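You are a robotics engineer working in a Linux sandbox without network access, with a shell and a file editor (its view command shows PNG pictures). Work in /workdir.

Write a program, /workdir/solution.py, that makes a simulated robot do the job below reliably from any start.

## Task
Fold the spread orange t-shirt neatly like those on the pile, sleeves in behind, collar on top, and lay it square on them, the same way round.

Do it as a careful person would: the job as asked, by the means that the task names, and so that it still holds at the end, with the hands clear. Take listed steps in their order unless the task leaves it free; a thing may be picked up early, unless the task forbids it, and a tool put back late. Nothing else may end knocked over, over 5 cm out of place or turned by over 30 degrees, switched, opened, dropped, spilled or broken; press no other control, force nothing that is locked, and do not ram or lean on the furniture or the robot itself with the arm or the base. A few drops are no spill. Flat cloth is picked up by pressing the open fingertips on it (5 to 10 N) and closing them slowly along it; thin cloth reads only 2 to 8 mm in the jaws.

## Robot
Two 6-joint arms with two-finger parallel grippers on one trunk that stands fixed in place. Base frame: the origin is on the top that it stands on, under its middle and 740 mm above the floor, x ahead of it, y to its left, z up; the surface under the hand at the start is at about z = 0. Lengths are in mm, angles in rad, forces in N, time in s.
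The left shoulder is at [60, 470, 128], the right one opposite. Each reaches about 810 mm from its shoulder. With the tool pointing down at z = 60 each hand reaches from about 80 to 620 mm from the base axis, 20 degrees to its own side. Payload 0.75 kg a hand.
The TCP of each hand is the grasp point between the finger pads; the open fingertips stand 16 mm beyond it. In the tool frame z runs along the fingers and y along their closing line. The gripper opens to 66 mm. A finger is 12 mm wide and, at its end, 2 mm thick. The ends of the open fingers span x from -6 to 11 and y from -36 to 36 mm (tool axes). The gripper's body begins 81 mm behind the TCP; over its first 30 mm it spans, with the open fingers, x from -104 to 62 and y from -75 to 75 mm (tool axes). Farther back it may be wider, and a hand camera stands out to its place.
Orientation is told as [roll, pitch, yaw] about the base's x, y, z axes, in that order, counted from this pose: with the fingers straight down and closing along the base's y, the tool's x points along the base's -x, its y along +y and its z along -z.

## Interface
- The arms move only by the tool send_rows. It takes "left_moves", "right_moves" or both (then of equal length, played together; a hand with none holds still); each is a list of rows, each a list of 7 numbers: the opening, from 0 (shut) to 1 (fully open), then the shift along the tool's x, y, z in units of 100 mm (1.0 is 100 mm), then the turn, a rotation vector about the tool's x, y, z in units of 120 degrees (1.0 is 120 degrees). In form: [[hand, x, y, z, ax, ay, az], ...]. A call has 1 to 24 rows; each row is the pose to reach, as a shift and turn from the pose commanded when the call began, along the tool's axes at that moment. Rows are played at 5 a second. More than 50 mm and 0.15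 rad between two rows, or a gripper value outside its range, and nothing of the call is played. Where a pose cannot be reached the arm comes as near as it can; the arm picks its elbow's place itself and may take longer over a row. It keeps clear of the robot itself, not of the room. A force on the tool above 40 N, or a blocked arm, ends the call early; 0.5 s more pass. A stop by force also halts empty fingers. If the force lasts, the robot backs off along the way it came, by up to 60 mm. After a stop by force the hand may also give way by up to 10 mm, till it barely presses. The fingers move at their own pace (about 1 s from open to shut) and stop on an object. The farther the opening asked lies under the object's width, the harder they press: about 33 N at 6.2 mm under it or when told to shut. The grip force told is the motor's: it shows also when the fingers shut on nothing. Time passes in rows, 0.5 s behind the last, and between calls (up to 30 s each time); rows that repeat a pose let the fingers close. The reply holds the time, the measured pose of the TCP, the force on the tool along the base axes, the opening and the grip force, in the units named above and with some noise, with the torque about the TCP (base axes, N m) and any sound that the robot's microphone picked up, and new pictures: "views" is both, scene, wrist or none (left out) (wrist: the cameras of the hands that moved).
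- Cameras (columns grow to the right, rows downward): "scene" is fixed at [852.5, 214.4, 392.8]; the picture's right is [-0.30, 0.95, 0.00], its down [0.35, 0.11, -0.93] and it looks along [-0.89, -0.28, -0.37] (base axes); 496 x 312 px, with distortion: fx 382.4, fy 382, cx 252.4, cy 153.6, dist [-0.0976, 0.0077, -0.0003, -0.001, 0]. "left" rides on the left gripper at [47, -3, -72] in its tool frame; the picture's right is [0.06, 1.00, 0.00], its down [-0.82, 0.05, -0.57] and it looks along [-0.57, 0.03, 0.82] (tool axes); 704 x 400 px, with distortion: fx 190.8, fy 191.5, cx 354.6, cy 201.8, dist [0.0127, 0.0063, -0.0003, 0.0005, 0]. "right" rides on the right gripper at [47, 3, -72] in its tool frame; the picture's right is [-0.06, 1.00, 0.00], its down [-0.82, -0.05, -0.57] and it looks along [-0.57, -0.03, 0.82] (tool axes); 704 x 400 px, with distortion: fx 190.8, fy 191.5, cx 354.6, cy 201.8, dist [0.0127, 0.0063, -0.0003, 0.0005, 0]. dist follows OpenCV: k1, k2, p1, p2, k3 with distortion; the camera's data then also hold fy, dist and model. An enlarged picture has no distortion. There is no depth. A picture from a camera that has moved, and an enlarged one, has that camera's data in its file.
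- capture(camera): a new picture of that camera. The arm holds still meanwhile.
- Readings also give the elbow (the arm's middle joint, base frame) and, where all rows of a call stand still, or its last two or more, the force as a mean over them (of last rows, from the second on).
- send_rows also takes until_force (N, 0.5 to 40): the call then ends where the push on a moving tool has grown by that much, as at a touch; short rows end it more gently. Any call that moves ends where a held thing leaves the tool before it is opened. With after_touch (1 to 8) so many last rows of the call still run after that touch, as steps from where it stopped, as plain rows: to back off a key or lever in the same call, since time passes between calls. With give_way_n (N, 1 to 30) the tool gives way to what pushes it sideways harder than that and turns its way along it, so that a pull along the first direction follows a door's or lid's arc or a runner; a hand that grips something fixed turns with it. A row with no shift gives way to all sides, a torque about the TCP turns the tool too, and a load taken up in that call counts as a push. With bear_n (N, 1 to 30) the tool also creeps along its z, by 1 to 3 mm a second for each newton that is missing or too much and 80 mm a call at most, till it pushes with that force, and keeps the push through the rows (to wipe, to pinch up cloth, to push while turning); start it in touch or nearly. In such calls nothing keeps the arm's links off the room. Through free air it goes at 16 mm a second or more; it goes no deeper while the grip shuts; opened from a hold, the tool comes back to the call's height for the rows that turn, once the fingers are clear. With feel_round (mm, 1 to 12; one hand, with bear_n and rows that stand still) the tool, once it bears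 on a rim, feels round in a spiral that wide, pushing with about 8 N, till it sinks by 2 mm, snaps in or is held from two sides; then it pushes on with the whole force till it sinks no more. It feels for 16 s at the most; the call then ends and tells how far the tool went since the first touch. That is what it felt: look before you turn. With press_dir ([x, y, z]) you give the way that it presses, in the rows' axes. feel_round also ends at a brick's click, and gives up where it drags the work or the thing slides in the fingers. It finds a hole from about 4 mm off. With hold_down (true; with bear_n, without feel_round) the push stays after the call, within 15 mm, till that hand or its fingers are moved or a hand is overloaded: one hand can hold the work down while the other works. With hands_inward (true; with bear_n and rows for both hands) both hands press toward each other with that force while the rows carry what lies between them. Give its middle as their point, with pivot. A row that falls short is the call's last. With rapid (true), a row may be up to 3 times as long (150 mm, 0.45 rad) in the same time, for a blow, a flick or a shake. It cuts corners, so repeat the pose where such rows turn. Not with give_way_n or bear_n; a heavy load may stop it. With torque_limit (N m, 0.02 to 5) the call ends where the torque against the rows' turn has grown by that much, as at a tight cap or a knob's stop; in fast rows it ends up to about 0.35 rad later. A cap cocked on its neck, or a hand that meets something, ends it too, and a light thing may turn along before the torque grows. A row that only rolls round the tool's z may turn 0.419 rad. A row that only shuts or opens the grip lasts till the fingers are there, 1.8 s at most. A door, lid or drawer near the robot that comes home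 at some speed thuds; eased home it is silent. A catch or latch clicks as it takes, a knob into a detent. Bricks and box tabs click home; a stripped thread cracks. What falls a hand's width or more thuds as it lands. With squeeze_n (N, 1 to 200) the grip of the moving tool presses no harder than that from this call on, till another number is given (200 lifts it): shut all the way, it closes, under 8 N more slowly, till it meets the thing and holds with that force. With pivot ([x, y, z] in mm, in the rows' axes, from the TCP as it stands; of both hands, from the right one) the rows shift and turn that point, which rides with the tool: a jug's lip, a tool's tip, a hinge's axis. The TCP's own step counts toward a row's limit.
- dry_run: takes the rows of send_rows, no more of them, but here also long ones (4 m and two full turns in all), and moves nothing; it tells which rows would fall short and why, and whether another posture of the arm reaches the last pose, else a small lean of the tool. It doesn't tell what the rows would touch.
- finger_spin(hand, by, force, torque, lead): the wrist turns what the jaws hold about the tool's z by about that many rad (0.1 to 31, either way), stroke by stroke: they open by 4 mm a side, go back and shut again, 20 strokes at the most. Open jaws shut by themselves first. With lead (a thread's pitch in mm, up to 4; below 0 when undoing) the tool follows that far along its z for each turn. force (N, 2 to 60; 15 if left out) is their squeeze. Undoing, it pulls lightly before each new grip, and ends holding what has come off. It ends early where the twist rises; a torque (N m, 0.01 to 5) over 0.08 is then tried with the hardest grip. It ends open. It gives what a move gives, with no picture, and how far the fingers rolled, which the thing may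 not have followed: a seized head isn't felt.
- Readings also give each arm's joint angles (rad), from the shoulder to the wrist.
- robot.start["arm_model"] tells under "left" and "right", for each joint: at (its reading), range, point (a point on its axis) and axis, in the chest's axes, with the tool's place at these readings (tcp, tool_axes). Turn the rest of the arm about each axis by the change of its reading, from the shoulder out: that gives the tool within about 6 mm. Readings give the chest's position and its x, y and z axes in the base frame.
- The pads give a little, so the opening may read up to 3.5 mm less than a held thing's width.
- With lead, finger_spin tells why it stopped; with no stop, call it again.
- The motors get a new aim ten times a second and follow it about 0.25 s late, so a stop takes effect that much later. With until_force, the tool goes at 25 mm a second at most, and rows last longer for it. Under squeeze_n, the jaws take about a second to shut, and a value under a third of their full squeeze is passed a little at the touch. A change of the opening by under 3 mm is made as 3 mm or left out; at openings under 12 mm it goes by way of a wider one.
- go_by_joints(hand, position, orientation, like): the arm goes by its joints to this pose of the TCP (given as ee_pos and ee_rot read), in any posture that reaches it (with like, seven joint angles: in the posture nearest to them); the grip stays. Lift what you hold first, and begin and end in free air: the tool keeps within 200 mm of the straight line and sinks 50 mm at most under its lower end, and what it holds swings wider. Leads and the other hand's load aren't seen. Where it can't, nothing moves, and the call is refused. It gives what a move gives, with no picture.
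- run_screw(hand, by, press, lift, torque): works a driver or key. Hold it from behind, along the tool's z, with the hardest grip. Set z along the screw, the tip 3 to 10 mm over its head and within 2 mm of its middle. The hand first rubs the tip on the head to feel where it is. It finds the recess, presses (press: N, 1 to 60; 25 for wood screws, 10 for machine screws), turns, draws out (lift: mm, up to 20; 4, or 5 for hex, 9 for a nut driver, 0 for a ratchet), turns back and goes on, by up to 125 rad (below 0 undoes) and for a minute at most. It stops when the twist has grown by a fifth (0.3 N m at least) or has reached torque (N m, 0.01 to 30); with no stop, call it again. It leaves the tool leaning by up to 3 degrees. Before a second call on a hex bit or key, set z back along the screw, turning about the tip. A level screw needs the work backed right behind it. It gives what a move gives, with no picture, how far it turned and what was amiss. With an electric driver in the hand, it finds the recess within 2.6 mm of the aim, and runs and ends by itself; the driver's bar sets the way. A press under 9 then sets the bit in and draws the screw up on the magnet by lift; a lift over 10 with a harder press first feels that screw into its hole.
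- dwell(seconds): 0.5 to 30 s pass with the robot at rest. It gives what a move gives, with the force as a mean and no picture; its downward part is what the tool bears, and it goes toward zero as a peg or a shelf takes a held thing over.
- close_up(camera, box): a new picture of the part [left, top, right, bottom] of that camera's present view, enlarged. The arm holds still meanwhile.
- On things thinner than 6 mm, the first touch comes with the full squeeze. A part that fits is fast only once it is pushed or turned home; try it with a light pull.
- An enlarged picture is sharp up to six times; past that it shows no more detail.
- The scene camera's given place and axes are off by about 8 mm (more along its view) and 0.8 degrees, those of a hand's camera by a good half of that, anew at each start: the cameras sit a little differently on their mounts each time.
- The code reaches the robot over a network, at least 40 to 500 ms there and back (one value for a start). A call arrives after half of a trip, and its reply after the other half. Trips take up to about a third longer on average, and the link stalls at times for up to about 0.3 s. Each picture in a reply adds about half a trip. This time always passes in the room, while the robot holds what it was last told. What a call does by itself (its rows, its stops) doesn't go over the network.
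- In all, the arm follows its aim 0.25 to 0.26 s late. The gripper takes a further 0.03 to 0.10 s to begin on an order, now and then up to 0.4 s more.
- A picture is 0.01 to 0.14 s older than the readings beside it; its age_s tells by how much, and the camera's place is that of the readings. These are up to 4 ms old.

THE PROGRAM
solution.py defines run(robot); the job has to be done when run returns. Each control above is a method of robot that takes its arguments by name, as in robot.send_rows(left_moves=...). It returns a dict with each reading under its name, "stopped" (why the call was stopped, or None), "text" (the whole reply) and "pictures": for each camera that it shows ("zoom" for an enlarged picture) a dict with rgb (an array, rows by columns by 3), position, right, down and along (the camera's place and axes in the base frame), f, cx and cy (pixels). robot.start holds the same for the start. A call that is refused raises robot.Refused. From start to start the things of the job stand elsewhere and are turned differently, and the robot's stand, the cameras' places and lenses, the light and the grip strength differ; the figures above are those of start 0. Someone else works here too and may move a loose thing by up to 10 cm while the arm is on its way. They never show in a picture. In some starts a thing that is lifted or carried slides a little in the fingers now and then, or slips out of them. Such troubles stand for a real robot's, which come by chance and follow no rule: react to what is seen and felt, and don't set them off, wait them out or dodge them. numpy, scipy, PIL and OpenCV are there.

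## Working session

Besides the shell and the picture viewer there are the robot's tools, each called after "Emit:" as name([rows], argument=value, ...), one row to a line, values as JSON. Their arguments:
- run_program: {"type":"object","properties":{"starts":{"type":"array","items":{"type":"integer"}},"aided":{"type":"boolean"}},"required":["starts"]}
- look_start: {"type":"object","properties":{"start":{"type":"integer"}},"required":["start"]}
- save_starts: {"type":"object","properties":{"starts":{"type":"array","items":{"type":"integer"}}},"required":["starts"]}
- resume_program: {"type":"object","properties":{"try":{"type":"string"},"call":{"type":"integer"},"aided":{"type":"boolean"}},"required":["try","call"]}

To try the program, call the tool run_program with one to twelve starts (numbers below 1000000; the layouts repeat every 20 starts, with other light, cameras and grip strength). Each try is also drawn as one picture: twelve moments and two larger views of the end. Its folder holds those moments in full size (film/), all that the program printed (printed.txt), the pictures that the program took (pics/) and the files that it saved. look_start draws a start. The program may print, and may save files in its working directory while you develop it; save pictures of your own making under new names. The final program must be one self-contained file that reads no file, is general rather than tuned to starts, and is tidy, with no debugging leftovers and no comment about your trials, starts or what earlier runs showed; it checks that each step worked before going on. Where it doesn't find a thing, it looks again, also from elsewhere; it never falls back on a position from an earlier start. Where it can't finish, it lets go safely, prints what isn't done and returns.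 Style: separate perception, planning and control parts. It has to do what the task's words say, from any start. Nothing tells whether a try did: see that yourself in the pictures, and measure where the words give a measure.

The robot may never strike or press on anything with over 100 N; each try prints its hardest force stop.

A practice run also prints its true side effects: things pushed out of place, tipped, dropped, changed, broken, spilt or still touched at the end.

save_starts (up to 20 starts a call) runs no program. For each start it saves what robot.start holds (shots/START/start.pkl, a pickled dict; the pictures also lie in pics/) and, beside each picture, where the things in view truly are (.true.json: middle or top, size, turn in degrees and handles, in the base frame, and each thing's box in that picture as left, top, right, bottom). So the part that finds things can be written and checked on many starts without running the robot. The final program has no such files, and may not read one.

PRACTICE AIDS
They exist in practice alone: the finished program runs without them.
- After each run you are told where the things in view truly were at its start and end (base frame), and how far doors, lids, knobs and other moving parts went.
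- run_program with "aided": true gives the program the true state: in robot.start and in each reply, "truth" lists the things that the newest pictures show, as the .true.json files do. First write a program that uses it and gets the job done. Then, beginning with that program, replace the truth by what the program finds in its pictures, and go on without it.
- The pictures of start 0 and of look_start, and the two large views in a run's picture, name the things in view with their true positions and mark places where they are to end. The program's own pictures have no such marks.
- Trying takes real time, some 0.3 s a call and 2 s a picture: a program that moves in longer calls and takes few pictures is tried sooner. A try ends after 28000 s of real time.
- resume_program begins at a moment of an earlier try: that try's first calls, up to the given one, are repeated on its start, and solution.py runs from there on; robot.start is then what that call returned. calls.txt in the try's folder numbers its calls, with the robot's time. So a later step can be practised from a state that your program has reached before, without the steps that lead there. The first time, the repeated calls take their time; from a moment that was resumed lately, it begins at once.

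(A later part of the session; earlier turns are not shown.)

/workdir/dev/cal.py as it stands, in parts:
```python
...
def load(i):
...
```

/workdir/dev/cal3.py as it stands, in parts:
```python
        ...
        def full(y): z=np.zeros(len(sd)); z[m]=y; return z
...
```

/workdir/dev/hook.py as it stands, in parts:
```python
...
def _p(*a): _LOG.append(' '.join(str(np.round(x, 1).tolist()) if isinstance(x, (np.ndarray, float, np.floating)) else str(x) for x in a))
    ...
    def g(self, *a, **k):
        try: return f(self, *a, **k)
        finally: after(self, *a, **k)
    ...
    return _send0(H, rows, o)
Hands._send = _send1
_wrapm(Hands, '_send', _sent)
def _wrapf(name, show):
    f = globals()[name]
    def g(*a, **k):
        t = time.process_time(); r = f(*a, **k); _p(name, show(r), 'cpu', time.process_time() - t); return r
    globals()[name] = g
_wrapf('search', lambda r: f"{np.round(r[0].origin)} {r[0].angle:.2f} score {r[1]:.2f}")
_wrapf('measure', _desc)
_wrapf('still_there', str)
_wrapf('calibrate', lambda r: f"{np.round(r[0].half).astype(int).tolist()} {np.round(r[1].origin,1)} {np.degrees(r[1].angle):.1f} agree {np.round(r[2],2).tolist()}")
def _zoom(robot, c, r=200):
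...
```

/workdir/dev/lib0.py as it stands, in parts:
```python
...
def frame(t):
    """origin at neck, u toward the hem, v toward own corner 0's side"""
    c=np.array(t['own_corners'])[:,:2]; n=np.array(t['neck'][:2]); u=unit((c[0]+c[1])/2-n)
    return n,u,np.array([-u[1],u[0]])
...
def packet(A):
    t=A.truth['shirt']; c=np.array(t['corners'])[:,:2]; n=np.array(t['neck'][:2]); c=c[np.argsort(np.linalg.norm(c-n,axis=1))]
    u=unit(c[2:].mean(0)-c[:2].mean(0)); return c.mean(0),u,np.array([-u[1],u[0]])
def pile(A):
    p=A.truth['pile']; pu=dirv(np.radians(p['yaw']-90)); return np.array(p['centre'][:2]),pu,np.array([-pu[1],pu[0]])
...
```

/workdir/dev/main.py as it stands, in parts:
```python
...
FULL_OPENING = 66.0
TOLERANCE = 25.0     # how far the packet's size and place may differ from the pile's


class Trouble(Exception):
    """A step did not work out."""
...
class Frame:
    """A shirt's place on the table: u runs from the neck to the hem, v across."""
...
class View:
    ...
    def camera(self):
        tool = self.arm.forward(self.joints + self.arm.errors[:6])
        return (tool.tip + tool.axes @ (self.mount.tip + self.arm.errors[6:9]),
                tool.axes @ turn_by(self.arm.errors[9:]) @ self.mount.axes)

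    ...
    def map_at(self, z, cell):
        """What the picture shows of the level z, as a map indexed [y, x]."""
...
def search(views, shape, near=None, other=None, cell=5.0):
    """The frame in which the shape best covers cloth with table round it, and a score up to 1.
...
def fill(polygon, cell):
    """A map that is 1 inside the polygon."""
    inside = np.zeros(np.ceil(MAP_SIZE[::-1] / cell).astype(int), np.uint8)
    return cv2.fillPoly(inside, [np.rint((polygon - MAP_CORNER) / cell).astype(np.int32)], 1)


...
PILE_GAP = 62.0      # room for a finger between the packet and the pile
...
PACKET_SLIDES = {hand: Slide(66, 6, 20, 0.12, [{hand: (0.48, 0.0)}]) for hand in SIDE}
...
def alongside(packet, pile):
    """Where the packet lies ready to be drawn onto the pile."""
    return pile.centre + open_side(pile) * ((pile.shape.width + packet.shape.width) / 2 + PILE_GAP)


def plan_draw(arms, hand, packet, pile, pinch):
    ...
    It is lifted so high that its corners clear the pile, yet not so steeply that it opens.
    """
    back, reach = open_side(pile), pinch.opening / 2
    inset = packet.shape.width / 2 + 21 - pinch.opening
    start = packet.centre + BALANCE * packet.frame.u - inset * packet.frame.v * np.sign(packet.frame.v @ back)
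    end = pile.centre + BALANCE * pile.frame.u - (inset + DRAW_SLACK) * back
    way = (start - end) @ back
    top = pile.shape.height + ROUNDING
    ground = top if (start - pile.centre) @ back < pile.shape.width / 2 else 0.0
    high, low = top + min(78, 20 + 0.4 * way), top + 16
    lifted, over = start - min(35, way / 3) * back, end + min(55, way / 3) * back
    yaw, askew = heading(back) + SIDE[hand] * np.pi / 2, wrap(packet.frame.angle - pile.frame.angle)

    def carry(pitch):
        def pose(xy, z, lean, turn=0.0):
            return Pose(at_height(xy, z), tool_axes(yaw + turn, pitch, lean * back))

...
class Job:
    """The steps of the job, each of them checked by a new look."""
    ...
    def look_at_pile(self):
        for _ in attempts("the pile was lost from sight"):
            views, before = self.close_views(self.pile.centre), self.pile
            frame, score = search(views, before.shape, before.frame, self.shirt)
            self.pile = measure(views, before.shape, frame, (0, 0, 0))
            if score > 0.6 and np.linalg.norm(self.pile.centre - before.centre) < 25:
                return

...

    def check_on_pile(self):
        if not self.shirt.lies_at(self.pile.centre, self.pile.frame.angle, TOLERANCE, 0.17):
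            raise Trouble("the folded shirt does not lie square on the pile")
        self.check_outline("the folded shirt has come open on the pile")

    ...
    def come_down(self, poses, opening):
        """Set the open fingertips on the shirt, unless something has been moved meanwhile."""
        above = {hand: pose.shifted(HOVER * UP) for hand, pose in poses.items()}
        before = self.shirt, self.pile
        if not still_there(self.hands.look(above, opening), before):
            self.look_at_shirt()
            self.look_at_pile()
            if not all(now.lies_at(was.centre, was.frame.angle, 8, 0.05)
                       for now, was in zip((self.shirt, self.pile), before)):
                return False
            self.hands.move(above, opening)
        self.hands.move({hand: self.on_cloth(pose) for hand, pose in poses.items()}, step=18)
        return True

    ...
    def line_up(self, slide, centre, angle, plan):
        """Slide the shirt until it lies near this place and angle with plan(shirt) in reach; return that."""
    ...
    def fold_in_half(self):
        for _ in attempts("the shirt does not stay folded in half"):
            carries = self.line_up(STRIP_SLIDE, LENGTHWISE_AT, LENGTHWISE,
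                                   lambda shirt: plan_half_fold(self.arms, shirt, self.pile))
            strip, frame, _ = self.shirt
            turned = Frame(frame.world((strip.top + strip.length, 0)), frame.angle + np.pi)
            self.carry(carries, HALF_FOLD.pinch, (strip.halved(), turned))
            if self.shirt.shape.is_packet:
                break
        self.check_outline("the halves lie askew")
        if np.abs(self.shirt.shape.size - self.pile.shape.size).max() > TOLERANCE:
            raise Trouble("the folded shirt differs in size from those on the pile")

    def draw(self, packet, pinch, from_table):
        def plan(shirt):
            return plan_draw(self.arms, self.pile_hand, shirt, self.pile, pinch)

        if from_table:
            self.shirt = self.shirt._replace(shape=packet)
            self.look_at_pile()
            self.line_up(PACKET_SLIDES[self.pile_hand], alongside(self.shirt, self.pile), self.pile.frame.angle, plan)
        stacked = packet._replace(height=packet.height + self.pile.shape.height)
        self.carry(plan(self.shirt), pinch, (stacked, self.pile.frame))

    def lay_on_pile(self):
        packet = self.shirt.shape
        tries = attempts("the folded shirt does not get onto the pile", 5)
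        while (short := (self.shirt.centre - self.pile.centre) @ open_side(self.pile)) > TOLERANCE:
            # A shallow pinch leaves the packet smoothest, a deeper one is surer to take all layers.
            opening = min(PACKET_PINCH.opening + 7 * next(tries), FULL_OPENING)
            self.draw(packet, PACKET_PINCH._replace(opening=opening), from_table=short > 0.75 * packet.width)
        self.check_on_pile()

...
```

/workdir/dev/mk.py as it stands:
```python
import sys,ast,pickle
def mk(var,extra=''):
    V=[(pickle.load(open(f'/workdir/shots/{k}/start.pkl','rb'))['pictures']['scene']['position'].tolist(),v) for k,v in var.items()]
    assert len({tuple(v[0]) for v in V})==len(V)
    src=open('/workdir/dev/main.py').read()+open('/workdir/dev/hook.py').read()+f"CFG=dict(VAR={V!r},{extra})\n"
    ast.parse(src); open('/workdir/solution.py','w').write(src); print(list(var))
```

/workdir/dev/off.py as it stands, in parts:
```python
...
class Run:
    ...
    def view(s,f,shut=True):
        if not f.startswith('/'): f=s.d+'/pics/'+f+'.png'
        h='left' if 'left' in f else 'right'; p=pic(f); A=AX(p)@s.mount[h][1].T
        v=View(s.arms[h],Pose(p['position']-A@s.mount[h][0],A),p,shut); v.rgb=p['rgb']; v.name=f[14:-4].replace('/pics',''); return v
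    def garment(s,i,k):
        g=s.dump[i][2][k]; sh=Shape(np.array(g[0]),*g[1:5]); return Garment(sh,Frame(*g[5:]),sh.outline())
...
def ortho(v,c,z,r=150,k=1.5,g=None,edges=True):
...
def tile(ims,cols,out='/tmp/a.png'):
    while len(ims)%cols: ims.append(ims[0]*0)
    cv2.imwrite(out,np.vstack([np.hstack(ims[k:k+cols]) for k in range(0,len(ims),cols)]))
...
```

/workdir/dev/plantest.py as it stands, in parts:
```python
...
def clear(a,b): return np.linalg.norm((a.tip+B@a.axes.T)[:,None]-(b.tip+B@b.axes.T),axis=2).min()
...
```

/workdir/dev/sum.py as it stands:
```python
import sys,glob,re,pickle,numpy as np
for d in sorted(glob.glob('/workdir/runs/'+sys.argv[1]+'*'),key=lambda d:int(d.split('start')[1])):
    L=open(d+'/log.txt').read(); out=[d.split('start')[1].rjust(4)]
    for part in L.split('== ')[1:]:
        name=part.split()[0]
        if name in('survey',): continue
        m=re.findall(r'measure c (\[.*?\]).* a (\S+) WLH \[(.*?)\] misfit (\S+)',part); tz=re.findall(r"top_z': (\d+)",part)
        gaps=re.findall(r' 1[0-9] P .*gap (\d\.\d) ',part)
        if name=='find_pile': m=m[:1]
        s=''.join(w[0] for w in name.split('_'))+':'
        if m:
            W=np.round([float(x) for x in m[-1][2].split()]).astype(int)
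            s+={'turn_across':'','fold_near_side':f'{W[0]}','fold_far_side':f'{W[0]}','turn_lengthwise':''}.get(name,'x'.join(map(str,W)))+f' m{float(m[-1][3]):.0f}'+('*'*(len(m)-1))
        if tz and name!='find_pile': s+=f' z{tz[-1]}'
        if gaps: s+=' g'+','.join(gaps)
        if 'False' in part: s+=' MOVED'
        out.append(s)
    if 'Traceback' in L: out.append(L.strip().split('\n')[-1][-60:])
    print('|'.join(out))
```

```bash
cd /workdir; for s in 5 6 8; do sed -n '/^DROP/,$p' runs/048_start$s/log.txt | sed 's/neck.*WLH//; s/cpu.*//' | cut -c1-110 | grep ' P \|search\|measure\|still\|==' | head -17; echo; done; R=runs/048_start; for s in 5 6 8; do ls ${R}$s/pics | grep right.png | tail -n +22 | tr '\n' ' '; echo; done
```

```text
search [ 343. -186.] 0.06 score 0.53 
search [ 338. -184.] 6.32 score 0.55 
search [ 343. -186.] 0.06 score 0.57 
search [ 338. -184.] 6.32 score 0.58 
measure c [ 422.9 -239.9]  [277.  201.4  54.6] misfit 19.9 ext [ -16. -155.] [207. 152.] 
still_there True 
  206.2 r 13 P [432.6, -213.6, 46.6] err [2.0, -2.7, -8.3] F [0.4, -2.4, 4.2] gap 0.0 
search [ 343. -163.] 6.32 score 0.61 
search [ 343. -164.] 6.32 score 0.61 
measure c [ 424.2 -223. ]  [279.7 202.5  54.6] misfit 20.3 ext [ -17. -158.] [210. 152.] 
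search [ 347. -164.] 6.32 score 0.38 
measure c [ 429.5 -170. ]  [181.  216.6  31.6] misfit 120.9 ext [ -31. -213.] [214. 101.] 
search [ 349. -172.] 6.47 score 0.40 
measure c [ 430.  -169.2]  [181.  216.6  31.6] misfit 123.9 ext [ -25. -218.] [212.  99.] 
search [ 348. -168.] 6.37 score 0.40 
measure c [ 431.4 -168.3]  [181.  216.6  31.6] misfit 126.1 ext [ -28. -219.] [211.  98.] 
search [ 348. -163.] 6.37 score 0.41 

search [ 340. -226.] -0.04 score 0.53 
search [ 335. -222.] -0.09 score 0.54 
search [ 345. -221.] -0.04 score 0.59 
search [ 340. -231.] 0.01 score 0.59 
measure c [ 429.4 -289.6]  [280.3 206.4  54.6] misfit 17.0 ext [ -20. -157.] [208. 153.] 
search [ 346. -226.] 0.01 score 0.40 
measure c [ 429.  -239.1]  [180.8 219.1  31.7] misfit 119.1 ext [ -12. -211.] [223. 102.] 
search [ 341. -225.] -0.05 score 0.39 
measure c [ 436.  -235.6]  [180.8 219.1  31.7] misfit 129.4 ext [ -16. -222.] [226.  99.] 
search [ 341. -224.] -0.01 score 0.40 
measure c [ 437.3 -235.5]  [180.8 219.1  31.7] misfit 128.4 ext [ -17. -220.] [224.  97.] 
search [ 341. -217.] -0.08 score 0.41 
measure c [ 436.6 -235.4]  [180.8 219.1  31.7] misfit 128.0 ext [ -16. -220.] [222.  97.] 
    _p('==', step); _NOW[0] = step; getattr(job, step)()

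search [ 355. -199.] 0.15 score 0.54 
search [ 339. -198.] 6.32 score 0.58 
search [ 350. -199.] 0.15 score 0.57 
search [ 344. -198.] 6.32 score 0.60 
measure c [ 427.1 -244.9]  [274.2 200.8  56. ] misfit 17.1 ext [ -19. -152.] [203. 145.] 
still_there True 
  217.6 r 13 P [437.5, -218.2, 48.1] err [2.4, -4.2, -12.0] F [0.6, -2.8, 5.5] gap 0.0 
search [ 344. -178.] 6.32 score 0.62 
search [ 344. -178.] 6.32 score 0.62 
measure c [ 424.5 -226.5]  [270.2 198.9  56. ] misfit 21.8 ext [ -20. -148.] [205. 145.] 
search [ 349. -168.] 6.32 score 0.41 
measure c [ 430.6 -178. ]  [178.7 214.5  33.1] misfit 112.6 ext [ -25. -204.] [213. 100.] 
search [ 349. -167.] 6.31 score 0.42 
measure c [ 432.4 -176.2]  [178.7 214.5  33.1] misfit 114.7 ext [ -26. -205.] [211.  97.] 
search [ 349. -173.] 6.32 score 0.41 
measure c [ 431. -178.]  [178.7 214.5  33.1] misfit 113.3 ext [ -23. -204.] [212.  98.] 
search [ 349. -173.] 6.32 score 0.41 

067_right.png 069_right.png 074_right.png 075_right.png 077_right.png 078_right.png 079_right.png 089_right.png 090_right.png 091_right.png 093_right.png 094_right.png 100_right.png 101_right.png 103_right.png 104_right.png 105_right.png 107_right.png 108_right.png 109_right.png 111_right.png 112_right.png 
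064_right.png 066_right.png 071_right.png 072_right.png 074_right.png 075_right.png 076_right.png 086_right.png 087_right.png 088_right.png 090_right.png 091_right.png 092_right.png 094_right.png 095_right.png 096_right.png 098_right.png 099_right.png 100_right.png 
067_right.png 069_right.png 074_right.png 075_right.png 077_right.png 078_right.png 079_right.png 089_right.png 090_right.png 091_right.png 093_right.png 094_right.png 100_right.png 101_right.png 102_right.png 104_right.png 105_right.png 106_right.png 108_right.png 109_right.png 110_right.png 111_right.png 
```

```bash
cd /workdir/dev; python3 - <<'E'
from off import *
ims=[]
for s,f in ((5,'091_right'),(8,'091_right'),(6,'088_right'),(10,None),(7,None),(11,None)):
    R=Run(f'048_start{s}')
    if not f:
        fs=[x for x in R.files if 'right' in x]; n=[int(x[-13:-10]) for x in fs]
        j=[i for i in range(1,len(n)) if n[i]-n[i-1]>=9 and n[i]>80][0]; f=fs[j+2]
    v=R.view(f); g=R.garment(7,'pile'); ims.append(ortho(v,g.centre+[0,60],50,200,1.1,g,False))
    L=open(R.d+'/log.txt').read(); print(s,g.centre,g.shape[2:],re.search('measure.*',L[L.find('\nDROP'):])[0][:130])
tile(ims,3)
E
```

```text
5 [ 433.2 -298.3] (181.04679415497512, 216.5717845961331, 31.604060496362482) measure c [ 422.9 -239.9] neck [ 337.8 -242.9] a 2.0 WLH [277.  201.4  54.6] misfit 19.9 ext [ -16. -155.] [207. 152.] cpu 0.1
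8 [ 434.7 -303.5] (178.709427981946, 214.53952810141567, 33.07388612135335) measure c [ 427.1 -244.9] neck [ 342.6 -248. ] a 2.1 WLH [274.2 200.8  56. ] misfit 17.1 ext [ -19. -152.] [203. 145.] cpu 0.1
6 [ 433.1 -349.4] (180.84981279742328, 219.06253147142291, 31.686298045741133) measure c [ 429.4 -289.6] neck [ 341.9 -288.6] a -0.6 WLH [280.3 206.4  54.6] misfit 17.0 ext [ -20. -157.] [208. 153.] cpu 0.2
10 [ 438.5 -298.5] (176.9169980667659, 212.4234189598305, 35.15068188509062) measure c [ 434.4 -252.9] neck [ 348.1 -256.1] a 2.1 WLH [246.5 203.9  58.1] misfit 13.8 ext [ -18. -137.] [206. 136.] cpu 0.2
7 [ 439.9 -298.2] (179.21850178085774, 216.76300436170766, 32.85925588762194) measure c [ 440.  -262.2] neck [ 350.8 -264. ] a 1.2 WLH [231.5 209.5  55.8] misfit 16.1 ext [ -19. -129.] [210. 125.] cpu 0.2
11 [ 430.8 -299.3] (177.91157309590253, 214.44969157957757, 34.31387852777806) measure c [ 428.6 -279.7] neck [ 341.4 -284.8] a 3.3 WLH [202.6 205.8  57.3] misfit 25.0 ext [ -17. -111.] [216. 114.] cpu 0.2
```

View /tmp/a.png

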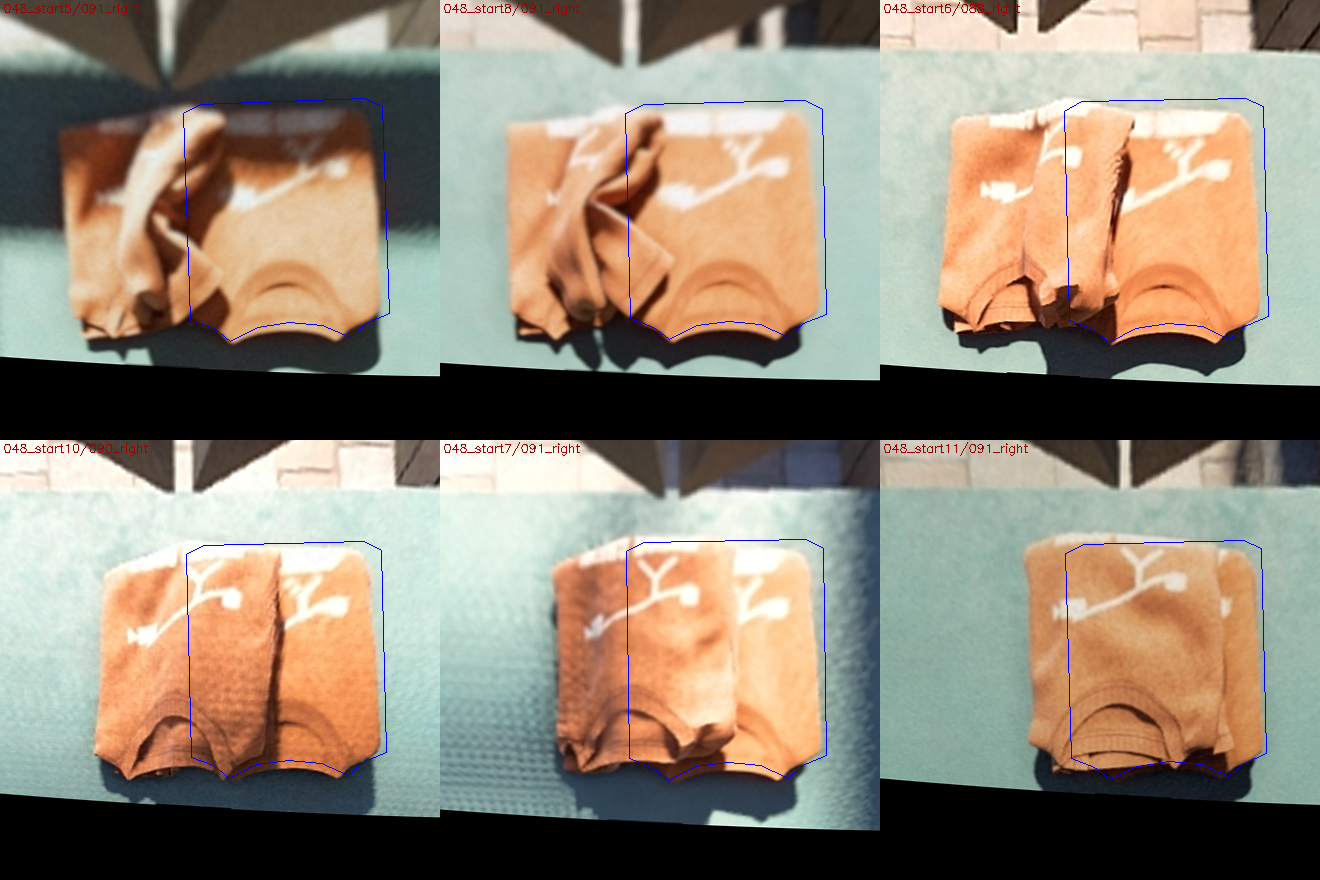

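```bash
cd /workdir; python3 - <<'E'
s=open('dev/main.py').read()
def rep(a,b):
    global s
    assert s.count(a)==1,a
    s=s.replace(a,b)
rep('''        if np.abs(self.shirt.shape.size - self.pile.shape.size).max() > TOLERANCE:
            raise Trouble("the folded shirt differs in size from those on the pile")
''','''        self.check_size()
''')
rep('''    def check_on_pile(self):
''','''    def check_size(self):
        if np.abs(self.shirt.shape.size - self.pile.shape.size).max() > TOLERANCE:
            raise Trouble("the folded shirt differs in size from those on the pile")

    def check_on_pile(self):
''')
rep('''            self.look_at_pile()
            self.line_up(PACKET_SLIDES[self.pile_hand], alongside(self.shirt, self.pile), self.pile.frame.angle, plan)
''','''            self.line_up(PACKET_SLIDES[self.pile_hand], alongside(self.shirt, self.pile), self.pile.frame.angle, plan)
            self.check_size()
''')
rep('''    def lay_on_pile(self):
''','''    def lay_on_pile(self):
        self.look_at_pile()
''')
rep('short > 0.75 * packet.width','short > 0.82 * packet.width')
open('dev/main.py','w').write(s)
E
python3 - <<'E'
import glob,re,numpy as np
rows=[]
for f in sorted(glob.glob('/workdir/runs/03[89]*/log.txt')+glob.glob('/workdir/runs/04[0-58]*/log.txt')):
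    L=open(f).read()
    if '== lay_on' not in L or '== find_pile' not in L: continue
    g=lambda a:np.array(re.search(r'measure .*WLH \[(.*?)\]',L[L.find('== '+a):])[1].split(),float)[:2]
    rows.append(np.r_[g('fold_in_half')-g('lay_on'),g('bring')-g('lay_on')])
a=np.array(rows); print(len(a),a.mean(0).round(1),a.std(0).round(1),a.min(0),a.max(0))
E
cd dev; python3 - <<'E'
from mk import mk
D=lambda step,call,row,hands:{'_DROP':dict(step=step,call=call,row=row,hands=hands)}
mk({5:D('lay_on_pile',3,0,'r'),6:D('lay_on_pile',3,2,'r'),9:D('lay_on_pile',1,4,'r')},'zoom=0')
E
```

```text
50 [ 7.2 -2.8  6.3 -3.2] [6.2 3.9 5.2 5. ] [ -4.7 -12.1  -2.7 -18.7] [34.3  6.8 22.3  7.8]
[5, 6, 9]
```

Emit:
run_program(starts=[5,6,9], aided=true)

```text
start 5: the program ran to its end; ended at 304 s after 107 calls; force stops 0; side effects: none; picture: runs/049_start5/film.png
truly, at the start (base frame, mm): orange t-shirt middle [352.0, 139.0, 2.0], its own corners (two of the hem, then the upper outer ends) [[577.0, 314.0, 2.0], [590.0, -18.0, 2.0], [247.0, -118.0, 3.0], [227.0, 386.0, 3.0]], the middle of its top edge [149.0, 131.0, 2.0], 100% lying open; folded orange t-shirt middle [437.0, -297.0, 31.0], turned 91.0 degrees; folded orange t-shirt middle [439.0, -300.0, 10.0], turned 89.0 degrees
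truly, at the end (base frame, mm): orange t-shirt middle [433.0, -35.0, 16.0], its own corners (two of the hem, then the upper outer ends) [[324.0, -67.0, 12.0], [326.0, -26.0, 11.0], [420.0, -31.0, 31.0], [471.0, -61.0, 16.0]], the middle of its top edge [345.0, -50.0, 5.0], 24% lying open; folded orange t-shirt middle [435.0, -286.0, 31.0], turned 91.0 degrees; folded orange t-shirt middle [438.0, -278.0, 10.0], turned 89.0 degrees
OPENING)
                                             ~~~~^^^^^^^
  File "solution.py", line 42, in attempts
    raise Trouble(failure)
<run_path>.Trouble: the folded shirt does not get onto the pile

start 6: the program ran to its end; ended at 215 s after 75 calls; force stops 1, the hardest at 40 N; side effects: crew pile is still touched; crew tee is still touched; picture: runs/049_start6/film.png
truly, at the start (base frame, mm): orange t-shirt middle [390.0, 55.0, 2.0], its own corners (two of the hem, then the upper outer ends) [[623.0, 219.0, 2.0], [619.0, -114.0, 2.0], [272.0, -196.0, 3.0], [278.0, 309.0, 3.0]], the middle of its top edge [187.0, 58.0, 2.0], 100% lying open; folded orange t-shirt middle [437.0, -347.0, 31.0], turned 91.0 degrees; folded orange t-shirt middle [439.0, -350.0, 10.0], turned 89.0 degrees
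truly, at the end (base frame, mm): orange t-shirt middle [444.0, -210.0, 26.0], its own corners (two of the hem, then the upper outer ends) [[339.0, -223.0, 23.0], [339.0, -189.0, 14.0], [425.0, -218.0, 39.0], [442.0, -236.0, 12.0]], the middle of its top edge [346.0, -216.0, 8.0], 20% lying open; folded orange t-shirt middle [440.0, -333.0, 28.0], turned 92.0 degrees
path>.CutShort: a move was cut short (stopped in row 4 (right hand): the force on the tool passed its limit at 40 N (the readings are from after the stop); the commanded pose is now the measured one)

start 9: the program ran to its end; ended at 250 s after 92 calls; force stops 0; side effects: none; picture: runs/049_start9/film.png
truly, at the start (base frame, mm): orange t-shirt middle [331.0, 111.0, 2.0], its own corners (two of the hem, then the upper outer ends) [[539.0, 306.0, 2.0], [582.0, -24.0, 2.0], [250.0, -154.0, 3.0], [185.0, 347.0, 3.0]], the middle of its top edge [130.0, 85.0, 2.0], 100% lying open; folded orange t-shirt middle [437.0, -297.0, 31.0], turned 91.0 degrees; folded orange t-shirt middle [439.0, -300.0, 10.0], turned 89.0 degrees
truly, at the end (base frame, mm): orange t-shirt middle [441.0, -295.0, 53.0], its own corners (two of the hem, then the upper outer ends) [[342.0, -332.0, 47.0], [329.0, -258.0, 54.0], [425.0, -331.0, 52.0], [430.0, -266.0, 51.0]], the middle of its top edge [344.0, -304.0, 48.0], 27% lying open; folded orange t-shirt middle [437.0, -297.0, 31.0], turned 91.0 degrees; folded orange t-shirt middle [439.0, -300.0, 10.0], turned 89.0 degrees
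```

```bash
cd /workdir; sed -n '/^DROP/,$p' runs/049_start6/log.txt | sed 's/neck.*WLH//; s/cpu.*//' | cut -c1-120 | grep -v '^    \|File\| l 1\? \| l [0-9]' | head -48; for r in 038 039 040 041 045 048; do python3 dev/sum.py $r | sed "s/^/$r/" | sed 's/|ta.*|ffs/|ffs/' | grep 'fih:\(19[5-9]\|2\)\|ba:\(19[5-9]\|2\)' | cut -c1-200; done
```

```text
DROP {'step': 'lay_on_pile', 'call': 3, 'row': 2, 'hands': 'r'} 10
  173.2 r 17 - [440.0, -280.7, 119.1] err [-0.0, 0.0, -0.0] F [4.6, 1.2, -0.2] gap 0.0 
  174.7 r 4 - [440.0, -280.7, 119.1] err [-2.0, -0.7, -1.7] F [3.0, 1.0, 0.1] gap 45.1 
  175.7 r 2 - [440.0, -280.7, 189.1] err [-1.9, 0.3, 1.6] F [-0.4, 0.4, -1.2] gap 45.1 
  178.0 r 8 - [319.9, -134.2, 371.9] err [-7.2, -0.9, 3.4] F [-2.0, -4.0, -4.0] gap 2.3 
  181.9 r 15 - [337.4, -106.0, 320.0] err [-1.5, -2.3, 1.9] F [-0.3, 0.4, 1.7] gap 2.3 
search [ 338. -229.] 0.04 score 0.52 
search [ 333. -227.] 0.02 score 0.55 
  185.5 r 14 - [355.2, -235.2, 380.8] err [-3.5, -1.1, -1.6] F [-0.6, -0.3, -2.3] gap 2.3 
  189.4 r 15 - [377.5, -195.7, 326.6] err [1.3, -0.7, 5.0] F [-0.1, -0.9, -0.2] gap 2.3 
search [ 343. -229.] 0.04 score 0.57 
search [ 338. -227.] 0.02 score 0.59 
measure c [ 426.2 -286.2]  [285.5 204.9  53.3] misfit 17.2 ext [ -19. -160.] [207. 152.] 
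  193.3 r 15 - [436.3, -290.1, 115.5] err [-0.8, 1.2, 5.2] F [0.7, 0.1, 2.0] gap 61.6 
still_there True 
  194.9 r 4 - [436.3, -290.1, 50.5] err [-0.3, 0.5, 0.4] F [-1.3, -1.4, 7.8] gap 61.6 
  198.2 r 13 P [435.7, -260.5, 45.3] err [6.2, -4.6, 2.6] F [0.2, -4.3, 11.3] gap 3.9 
  201.1 r 4 - [435.7, -260.5, 45.3] err [6.0, -2.5, 4.0] F [1.5, 1.0, 2.9] gap 44.2 
  202.2 r 2 - [435.7, -260.5, 115.3] err [-1.3, -0.3, -8.4] F [0.1, 0.2, -2.5] gap 44.4 
  204.7 r 9 - [345.3, -219.4, 380.9] err [-2.1, 3.6, -4.8] F [-2.4, -2.2, -4.3] gap 3.0 
  208.6 r 15 - [368.0, -180.4, 326.8] err [0.2, 1.1, -1.2] F [-1.0, -1.3, 0.2] gap 3.0 
search [ 344. -234.] 0.10 score 0.59 
search [ 338. -227.] 0.02 score 0.59 
measure c [ 427.4 -277.5]  [275.5 204.8  53.3] misfit 17.3 ext [ -17. -154.] [207. 147.] 
  212.6 r 15 - [438.4, -285.5, 75.8] err [-2.0, 2.5, -3.6] F [1.0, 0.6, 1.3] gap 65.3 
still_there True 
  214.5 r 4 - [439.6, -284.2, 47.3] err [0.0, -0.0, 0.0] F [-0.7, 0.1, 4.7] gap 65.1 stopped in row 4 (right hand): the 
   >> stops so far: 1, the hardest at 40 N
   >> stopped in row 4 (right hand): the force on the tool passed its limit at 40 N (the readings are from after the sto
Traceback (most recent call last):
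<run_path>.CutShort: a move was cut short (stopped in row 4 (right hand): the force on the tool passed its limit at 40 N

038   4|fp:181x217x30 m10|ffs:183 m4 z26 g3.1,3.1|tl: m5 z26|fih:193x214x14 m6 z34 g2.4,4.8|ba:197x220x5 m5 z34|lop:196x212x56 m17* z78 g7.6
038   6|fp:183x220x26 m11|ffs:185 m6 z25 g3.2,5.5|tl: m6 z25|fih:198x213x14 m10 z35 g3.9,4.1|ba:203x221x4 m7 z35|lop:212x213x40 m21* z81 g6.7
038  18|fp:182x218x30 m14|ffs:186 m10 z26 g4.3,3.1|tl: m7 z26|fih:218x213x18 m11 z40 g3.9,6.2|ba:203x213x12 m11 z36|lop:199x205x52 m30* z78 g7.8
038  66|fp:182x214x33 m13|ffs:186 m3 z30 g3.4,3.5|tl: m5 z31|fih:196x212x23 m7 z34 g4.6,3.2|ba:188x201x33 m16 z33|lop:192x200x61 m32* z84 g6.7
038 106|fp:184x216x21 m20|ffs:188 m5 z26 g4.2,4.8|tl: m7 z26|fih:206x219x11 m6 z35 g5.1,3.5|ba:206x217x5 m9 z33|lop:207x227x41 m14* z74 g7.0
```

```bash
cd /workdir; python3 - <<'E'
s=open('dev/main.py').read()
def rep(a,b):
    global s
    assert s.count(a)==1,a
    s=s.replace(a,b)
rep('short > 0.82 * packet.width','short > 0.75 * packet.width')
rep('ground = top if (start - pile.centre) @ back < pile.shape.width / 2 else 0.0','ground = top if (packet.centre - pile.centre) @ back < pile.shape.width + PILE_GAP / 3 else 0.0')
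rep('''self.pile.shape.size).max() > TOLERANCE:''','''self.pile.shape.size).max() > TOLERANCE + SIZE_ERROR:''')
rep('''TOLERANCE = 25.0     # how far the packet's size and place may differ from the pile's
''','''TOLERANCE = 25.0     # how far the packet's size and place may differ from the pile's
SIZE_ERROR = 10.0    # how far a size taken from pictures may be off
''')
open('dev/main.py','w').write(s)
E
cd dev; python3 - <<'E'
from mk import mk
D=lambda step,call,row,hands:{'_DROP':dict(step=step,call=call,row=row,hands=hands)}
mk({0:D('lay_on_pile',3,2,'r'),6:D('lay_on_pile',3,2,'r'),12:D('lay_on_pile',3,2,'r'),13:D('lay_on_pile',3,4,'r')},'zoom=0')
E
```

```text
[0, 6, 12, 13]
```

Emit:
run_program(starts=[0,6,12,13], aided=true)

```text
start 0: the program ran to its end; ended at 283 s after 105 calls; force stops 0; side effects: none; picture: runs/050_start0/film.png
truly, at the start (base frame, mm): orange t-shirt middle [374.0, 69.0, 2.0], its own corners (two of the hem, then the upper outer ends) [[608.0, 232.0, 2.0], [603.0, -101.0, 2.0], [255.0, -181.0, 3.0], [263.0, 323.0, 3.0]], the middle of its top edge [171.0, 72.0, 2.0], 100% lying open; folded orange t-shirt middle [437.0, -347.0, 31.0], turned 91.0 degrees; folded orange t-shirt middle [439.0, -350.0, 10.0], turned 89.0 degrees
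truly, at the end (base frame, mm): orange t-shirt middle [441.0, -321.0, 57.0], its own corners (two of the hem, then the upper outer ends) [[343.0, -411.0, 55.0], [324.0, -313.0, 63.0], [434.0, -282.0, 73.0], [410.0, -336.0, 59.0]], the middle of its top edge [369.0, -230.0, 51.0], 26% lying open; folded orange t-shirt middle [436.0, -345.0, 31.0], turned 89.0 degrees; folded orange t-shirt middle [438.0, -340.0, 10.0], turned 86.0 degrees
~~~~~~~~~~~~~~^^^^^^^^^^^^^^^^^^^^^^^^^^^^^^^^^^^^^^^^^^^^^^
  File "solution.py", line 875, in check_outline
    raise Trouble(failure)
<run_path>.Trouble: the folded shirt has come open on the pile

start 6: the program ran to its end; ended at 244 s after 95 calls; force stops 0; side effects: none; picture: runs/050_start6/film.png
truly, at the start (base frame, mm): orange t-shirt middle [390.0, 55.0, 2.0], its own corners (two of the hem, then the upper outer ends) [[623.0, 219.0, 2.0], [619.0, -114.0, 2.0], [272.0, -196.0, 3.0], [278.0, 309.0, 3.0]], the middle of its top edge [187.0, 58.0, 2.0], 100% lying open; folded orange t-shirt middle [437.0, -347.0, 31.0], turned 91.0 degrees; folded orange t-shirt middle [439.0, -350.0, 10.0], turned 89.0 degrees
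truly, at the end (base frame, mm): orange t-shirt middle [444.0, -341.0, 53.0], its own corners (two of the hem, then the upper outer ends) [[340.0, -376.0, 50.0], [337.0, -314.0, 51.0], [433.0, -374.0, 52.0], [445.0, -337.0, 46.0]], the middle of its top edge [341.0, -344.0, 53.0], 26% lying open

start 12: the program ran to its end; ended at 275 s after 114 calls; force stops 0; side effects: none; picture: runs/050_start12/film.png
truly, at the start (base frame, mm): orange t-shirt middle [365.0, 117.0, 2.0], its own corners (two of the hem, then the upper outer ends) [[605.0, 271.0, 2.0], [587.0, -61.0, 2.0], [237.0, -129.0, 3.0], [263.0, 375.0, 3.0]], the middle of its top edge [162.0, 128.0, 2.0], 100% lying open; folded orange t-shirt middle [437.0, -297.0, 31.0], turned 91.0 degrees; folded orange t-shirt middle [439.0, -300.0, 10.0], turned 89.0 degrees
truly, at the end (base frame, mm): orange t-shirt middle [447.0, -287.0, 53.0], its own corners (two of the hem, then the upper outer ends) [[334.0, -324.0, 51.0], [337.0, -242.0, 53.0], [436.0, -298.0, 50.0], [450.0, -271.0, 47.0]], the middle of its top edge [346.0, -274.0, 54.0], 27% lying open; folded orange t-shirt middle [435.0, -291.0, 31.0], turned 89.0 degrees; folded orange t-shirt middle [436.0, -287.0, 10.0], turned 87.0 degrees

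start 13: the program ran to its end; ended at 229 s after 96 calls; force stops 0; side effects: none; picture: runs/050_start13/film.png
truly, at the start (base frame, mm): orange t-shirt middle [332.0, 110.0, 2.0], its own corners (two of the hem, then the upper outer ends) [[551.0, 292.0, 2.0], [575.0, -40.0, 2.0], [235.0, -150.0, 3.0], [199.0, 353.0, 3.0]], the middle of its top edge [130.0, 95.0, 2.0], 100% lying open; folded orange t-shirt middle [437.0, -297.0, 31.0], turned 91.0 degrees; folded orange t-shirt middle [439.0, -300.0, 10.0], turned 89.0 degrees
truly, at the end (base frame, mm): orange t-shirt middle [448.0, -299.0, 52.0], its own corners (two of the hem, then the upper outer ends) [[350.0, -348.0, 44.0], [338.0, -259.0, 49.0], [434.0, -321.0, 51.0], [451.0, -290.0, 46.0]], the middle of its top edge [345.0, -309.0, 51.0], 28% lying open; folded orange t-shirt middle [439.0, -289.0, 31.0], turned 91.0 degrees; folded orange t-shirt middle [440.0, -288.0, 10.0], turned 88.0 degrees
```

```bash
cd /workdir; python3 - <<'E'
h=open('dev/hook.py').read()
h=h.replace('''Hands._send = _send1
''','''Hands._send = _send1
_MOVE = {}; _line0 = Job.line_up
def _line1(job, *a):
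    if _MOVE.get('step') == _NOW[0]:
        for k in _MOVE['what']:
            g = getattr(job, k); setattr(job, k, g._replace(frame=Frame(g.frame.origin + _MOVE['by'], g.frame.angle)))
        if 'pile' in _MOVE['what']: a = (a[0], a[1] + _MOVE['by'], *a[2:])
        _p('MOVE', _MOVE); _MOVE.clear()
    return _line0(job, *a)
Job.line_up = _line1
''')
open('dev/hook.py','w').write(h)
E
cd dev; python3 - <<'E'
from mk import mk
M=lambda step,what,by:{'_MOVE':dict(step=step,what=what,by=by)}
mk({14:M('turn_across',['shirt'],(20,-80)),15:M('fold_near_side',['shirt'],(0,24)),16:M('fold_in_half',['shirt'],(0,60)),17:M('lay_on_pile',['pile'],(0,-70)),18:M('lay_on_pile',['pile'],(-55,0)),19:M('bring_alongside',['shirt'],(40,60))},'zoom=0')
E
```

```text
[14, 15, 16, 17, 18, 19]
```

Emit:
run_program(starts=[14,15,16,17,18,19], aided=true)

```text
start 14: the program ran to its end; ended at 224 s after 90 calls; force stops 0; side effects: none; picture: runs/051_start14/film.png
truly, at the start (base frame, mm): orange t-shirt middle [367.0, 160.0, 2.0], its own corners (two of the hem, then the upper outer ends) [[615.0, 300.0, 2.0], [579.0, -31.0, 2.0], [225.0, -79.0, 3.0], [281.0, 423.0, 3.0]], the middle of its top edge [165.0, 182.0, 2.0], 100% lying open; folded orange t-shirt middle [437.0, -297.0, 31.0], turned 91.0 degrees; folded orange t-shirt middle [439.0, -300.0, 10.0], turned 89.0 degrees
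truly, at the end (base frame, mm): orange t-shirt middle [448.0, -302.0, 53.0], its own corners (two of the hem, then the upper outer ends) [[348.0, -332.0, 55.0], [346.0, -270.0, 57.0], [439.0, -341.0, 54.0], [433.0, -270.0, 48.0]], the middle of its top edge [349.0, -309.0, 56.0], 27% lying open; folded orange t-shirt middle [437.0, -298.0, 31.0], turned 91.0 degrees; folded orange t-shirt middle [439.0, -300.0, 10.0], turned 89.0 degrees

start 15: the program ran to its end; ended at 246 s after 88 calls; force stops 0; side effects: none; picture: runs/051_start15/film.png
truly, at the start (base frame, mm): orange t-shirt middle [353.0, 155.0, 2.0], its own corners (two of the hem, then the upper outer ends) [[564.0, 347.0, 2.0], [602.0, 17.0, 2.0], [268.0, -109.0, 3.0], [210.0, 393.0, 3.0]], the middle of its top edge [151.0, 132.0, 2.0], 100% lying open; folded orange t-shirt middle [437.0, -297.0, 31.0], turned 91.0 degrees; folded orange t-shirt middle [439.0, -300.0, 10.0], turned 89.0 degrees
truly, at the end (base frame, mm): orange t-shirt middle [451.0, -300.0, 54.0], its own corners (two of the hem, then the upper outer ends) [[345.0, -326.0, 57.0], [344.0, -275.0, 53.0], [429.0, -320.0, 60.0], [462.0, -280.0, 50.0]], the middle of its top edge [350.0, -307.0, 58.0], 26% lying open; folded orange t-shirt middle [437.0, -297.0, 31.0], turned 91.0 degrees; folded orange t-shirt middle [439.0, -300.0, 10.0], turned 89.0 degrees

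start 16: the program ran to its end; ended at 222 s after 89 calls; force stops 0; side effects: none; picture: runs/051_start16/film.png
truly, at the start (base frame, mm): orange t-shirt middle [352.0, 106.0, 2.0], its own corners (two of the hem, then the upper outer ends) [[584.0, 272.0, 2.0], [583.0, -61.0, 2.0], [237.0, -146.0, 3.0], [237.0, 359.0, 3.0]], the middle of its top edge [149.0, 106.0, 2.0], 100% lying open; folded orange t-shirt middle [437.0, -297.0, 31.0], turned 91.0 degrees; folded orange t-shirt middle [439.0, -300.0, 10.0], turned 89.0 degrees
truly, at the end (base frame, mm): orange t-shirt middle [446.0, -302.0, 53.0], its own corners (two of the hem, then the upper outer ends) [[344.0, -341.0, 47.0], [336.0, -267.0, 50.0], [433.0, -328.0, 51.0], [434.0, -270.0, 49.0]], the middle of its top edge [345.0, -306.0, 48.0], 27% lying open; folded orange t-shirt middle [437.0, -298.0, 31.0], turned 91.0 degrees

start 17: the program ran to its end; ended at 180 s after 62 calls; force stops 1, the hardest at 48 N; side effects: crew pile is still touched; picture: runs/051_start17/film.png
truly, at the start (base frame, mm): orange t-shirt middle [362.0, 118.0, 2.0], its own corners (two of the hem, then the upper outer ends) [[609.0, 259.0, 2.0], [575.0, -72.0, 2.0], [222.0, -122.0, 3.0], [274.0, 380.0, 3.0]], the middle of its top edge [160.0, 138.0, 2.0], 100% lying open; folded orange t-shirt middle [437.0, -297.0, 31.0], turned 91.0 degrees; folded orange t-shirt middle [439.0, -300.0, 10.0], turned 89.0 degrees
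truly, at the end (base frame, mm): orange t-shirt middle [433.0, -119.0, 13.0], its own corners (two of the hem, then the upper outer ends) [[330.0, -160.0, 23.0], [330.0, -105.0, 9.0], [422.0, -143.0, 10.0], [414.0, -79.0, 9.0]], the middle of its top edge [329.0, -122.0, 8.0], 26% lying open; folded orange t-shirt middle [438.0, -296.0, 28.0], turned 90.0 degrees; folded orange t-shirt middle [439.0, -300.0, 10.0], turned 89.0 degrees
path>.CutShort: a move was cut short (stopped in row 4 (right hand): the force on the tool passed its limit at 48 N (the readings are from after the stop); the commanded pose is now the measured one)

start 18: the program ran to its end; ended at 219 s after 71 calls; force stops 0; side effects: none; picture: runs/051_start18/film.png
truly, at the start (base frame, mm): orange t-shirt middle [374.0, 144.0, 2.0], its own corners (two of the hem, then the upper outer ends) [[609.0, 306.0, 2.0], [602.0, -27.0, 2.0], [254.0, -106.0, 3.0], [264.0, 399.0, 3.0]], the middle of its top edge [171.0, 148.0, 2.0], 100% lying open; folded orange t-shirt middle [437.0, -297.0, 31.0], turned 91.0 degrees; folded orange t-shirt middle [439.0, -300.0, 10.0], turned 89.0 degrees
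truly, at the end (base frame, mm): orange t-shirt middle [391.0, -296.0, 54.0], its own corners (two of the hem, then the upper outer ends) [[302.0, -323.0, 32.0], [295.0, -257.0, 19.0], [375.0, -321.0, 59.0], [385.0, -259.0, 48.0]], the middle of its top edge [301.0, -301.0, 40.0], 25% lying open; folded orange t-shirt middle [437.0, -297.0, 31.0], turned 91.0 degrees; folded orange t-shirt middle [439.0, -300.0, 10.0], turned 89.0 degrees
~~~~~~~~~^^
  File "solution.py", line 883, in check_on_pile
    raise Trouble("the folded shirt does not lie square on the pile")
<run_path>.Trouble: the folded shirt does not lie square on the pile

start 19: the program ran to its end; ended at 237 s after 95 calls; force stops 0; side effects: none; picture: runs/051_start19/film.png
truly, at the start (base frame, mm): orange t-shirt middle [363.0, 143.0, 2.0], its own corners (two of the hem, then the upper outer ends) [[578.0, 331.0, 2.0], [609.0, -1.0, 2.0], [272.0, -118.0, 3.0], [225.0, 384.0, 3.0]], the middle of its top edge [161.0, 125.0, 2.0], 100% lying open; folded orange t-shirt middle [437.0, -297.0, 31.0], turned 91.0 degrees; folded orange t-shirt middle [439.0, -300.0, 10.0], turned 89.0 degrees
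truly, at the end (base frame, mm): orange t-shirt middle [451.0, -299.0, 53.0], its own corners (two of the hem, then the upper outer ends) [[347.0, -321.0, 56.0], [347.0, -254.0, 52.0], [433.0, -321.0, 58.0], [478.0, -328.0, 52.0]], the middle of its top edge [348.0, -291.0, 56.0], 27% lying open; folded orange t-shirt middle [437.0, -297.0, 31.0], turned 91.0 degrees
```

```bash
cd /workdir; for s in 17 18; do sed -n '/^MOVE/,$p' runs/051_start$s/log.txt | sed 's/neck.*WLH//; s/cpu.*//' | cut -c1-120 | grep ' P \|measure\|still\|stopped' | head -12; ls runs/051_start$s/pics | grep right.png | tail -n +21 | tr '\n' ' '; echo; done; cd dev; cat > t9.py <<'E'
from off import *
def votes(views, garments, cell=4.0):
    def band(region):
        depth = cell * cv2.distanceTransform(region, cv2.DIST_L2, 3)
        return (depth > 15) & (depth < 32)
    inside = np.max([fill(garment.border, cell) for garment in garments], axis=0)
    out=[]
    for view in views:
        place, seen, hidden = view.camera()[0], view.map_at(0, cell), inside.copy()
        for garment in garments:
            enlarged = place[2] / max(place[2] - 2 * garment.shape.height, 20)
            hidden |= fill(place[:2] + (garment.border - place[:2]) * enlarged, cell)
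        im=np.full(seen.shape+(3,),128,np.uint8); im[seen>0]=(80,160,255); im[seen<0]=(200,200,120)
        e=band(inside)*1.-band(1-hidden); im[e*seen>0]=(0,160,0); im[e*seen<0]=(0,0,255); im[(e!=0)&(seen==0)]=90
        out.append(cv2.resize(im[20:190,80:190].transpose(1,0,2)[::-1,::-1],None,fx=3,fy=3,interpolation=0))
    return out[0]
E

```

```text
still_there True 
  166.8 r 8 P [434.9, -128.6, 5.0] err [-2.4, 6.4, 3.3] F [3.8, 4.2, 4.5] gap 65.6 
measure c [ 430.4 -208.6]  [364.6 211.5  23. ] misfit 14.5 ext [ -20. -191.] [211. 188.] 
still_there True 
  179.9 r 4 - [442.9, -204.1, 34.1] err [0.0, 0.0, 0.0] F [-0.9, 0.3, 4.5] gap 66.0 stopped in row 4 (right hand): the f
   >> stopped in row 4 (right hand): the force on the tool passed its limit at 48 N (the readings are from after the sto
    raise CutShort(f"a move was cut short ({self.reply['stopped'] or 'out of reach'})")
<run_path>.CutShort: a move was cut short (stopped in row 4 (right hand): the force on the tool passed its limit at 48 N
064_right.png 065_right.png 067_right.png 072_right.png 073_right.png 075_right.png 076_right.png 077_right.png 082_right.png 083_right.png 085_right.png 
still_there True 
  175.1 r 8 P [369.2, -51.9, 5.0] err [8.0, -1.5, 2.9] F [4.1, 3.5, 6.2] gap 65.4 
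measure c [364.8 -58. ]  [182.3 218.3  23. ] misfit 8.1 ext [-14. -94.] [207. 100.] 
still_there True 
  193.1 r 13 P [378.7, -114.5, 5.0] err [4.1, 1.7, 1.5] F [-0.6, -2.4, 11.3] gap 6.4 
measure c [ 408.3 -296.2]  [191.  232.6  54.3] misfit 23.4 ext [ -30. -106.] [242. 105.] 
064_right.png 065_right.png 067_right.png 072_right.png 073_right.png 075_right.png 076_right.png 077_right.png 082_right.png 083_right.png 085_right.png 093_right.png 095_right.png 096_right.png 097_right.png 
```

```bash
cd /workdir/dev; cat >> t9.py <<'E'
def hovers(R):
    out=[]
    for f in R.files:
        if 'right' in f and json.load(open(f[:-4]+'.json'))['position'][2]<200: out.append(f)
    return out
sh=lambda g,by:g._replace(frame=Frame(g.frame.origin+by,g.frame.angle))
if __name__=='__main__':
    R=Run('051_start14'); H=hovers(R); ims=[]
    for f,i in ((H[-2],6),(H[-1],7)):
        v=R.view(f,False); s,p=R.garment(i,'shirt'),R.garment(i,'pile')
        for by in ((0,0),(0,-70),(-55,0)): ims.append(votes([v],(s,sh(p,by))))
    tile(ims,3)
E
python3 t9.py
```

```text
(no output)
```

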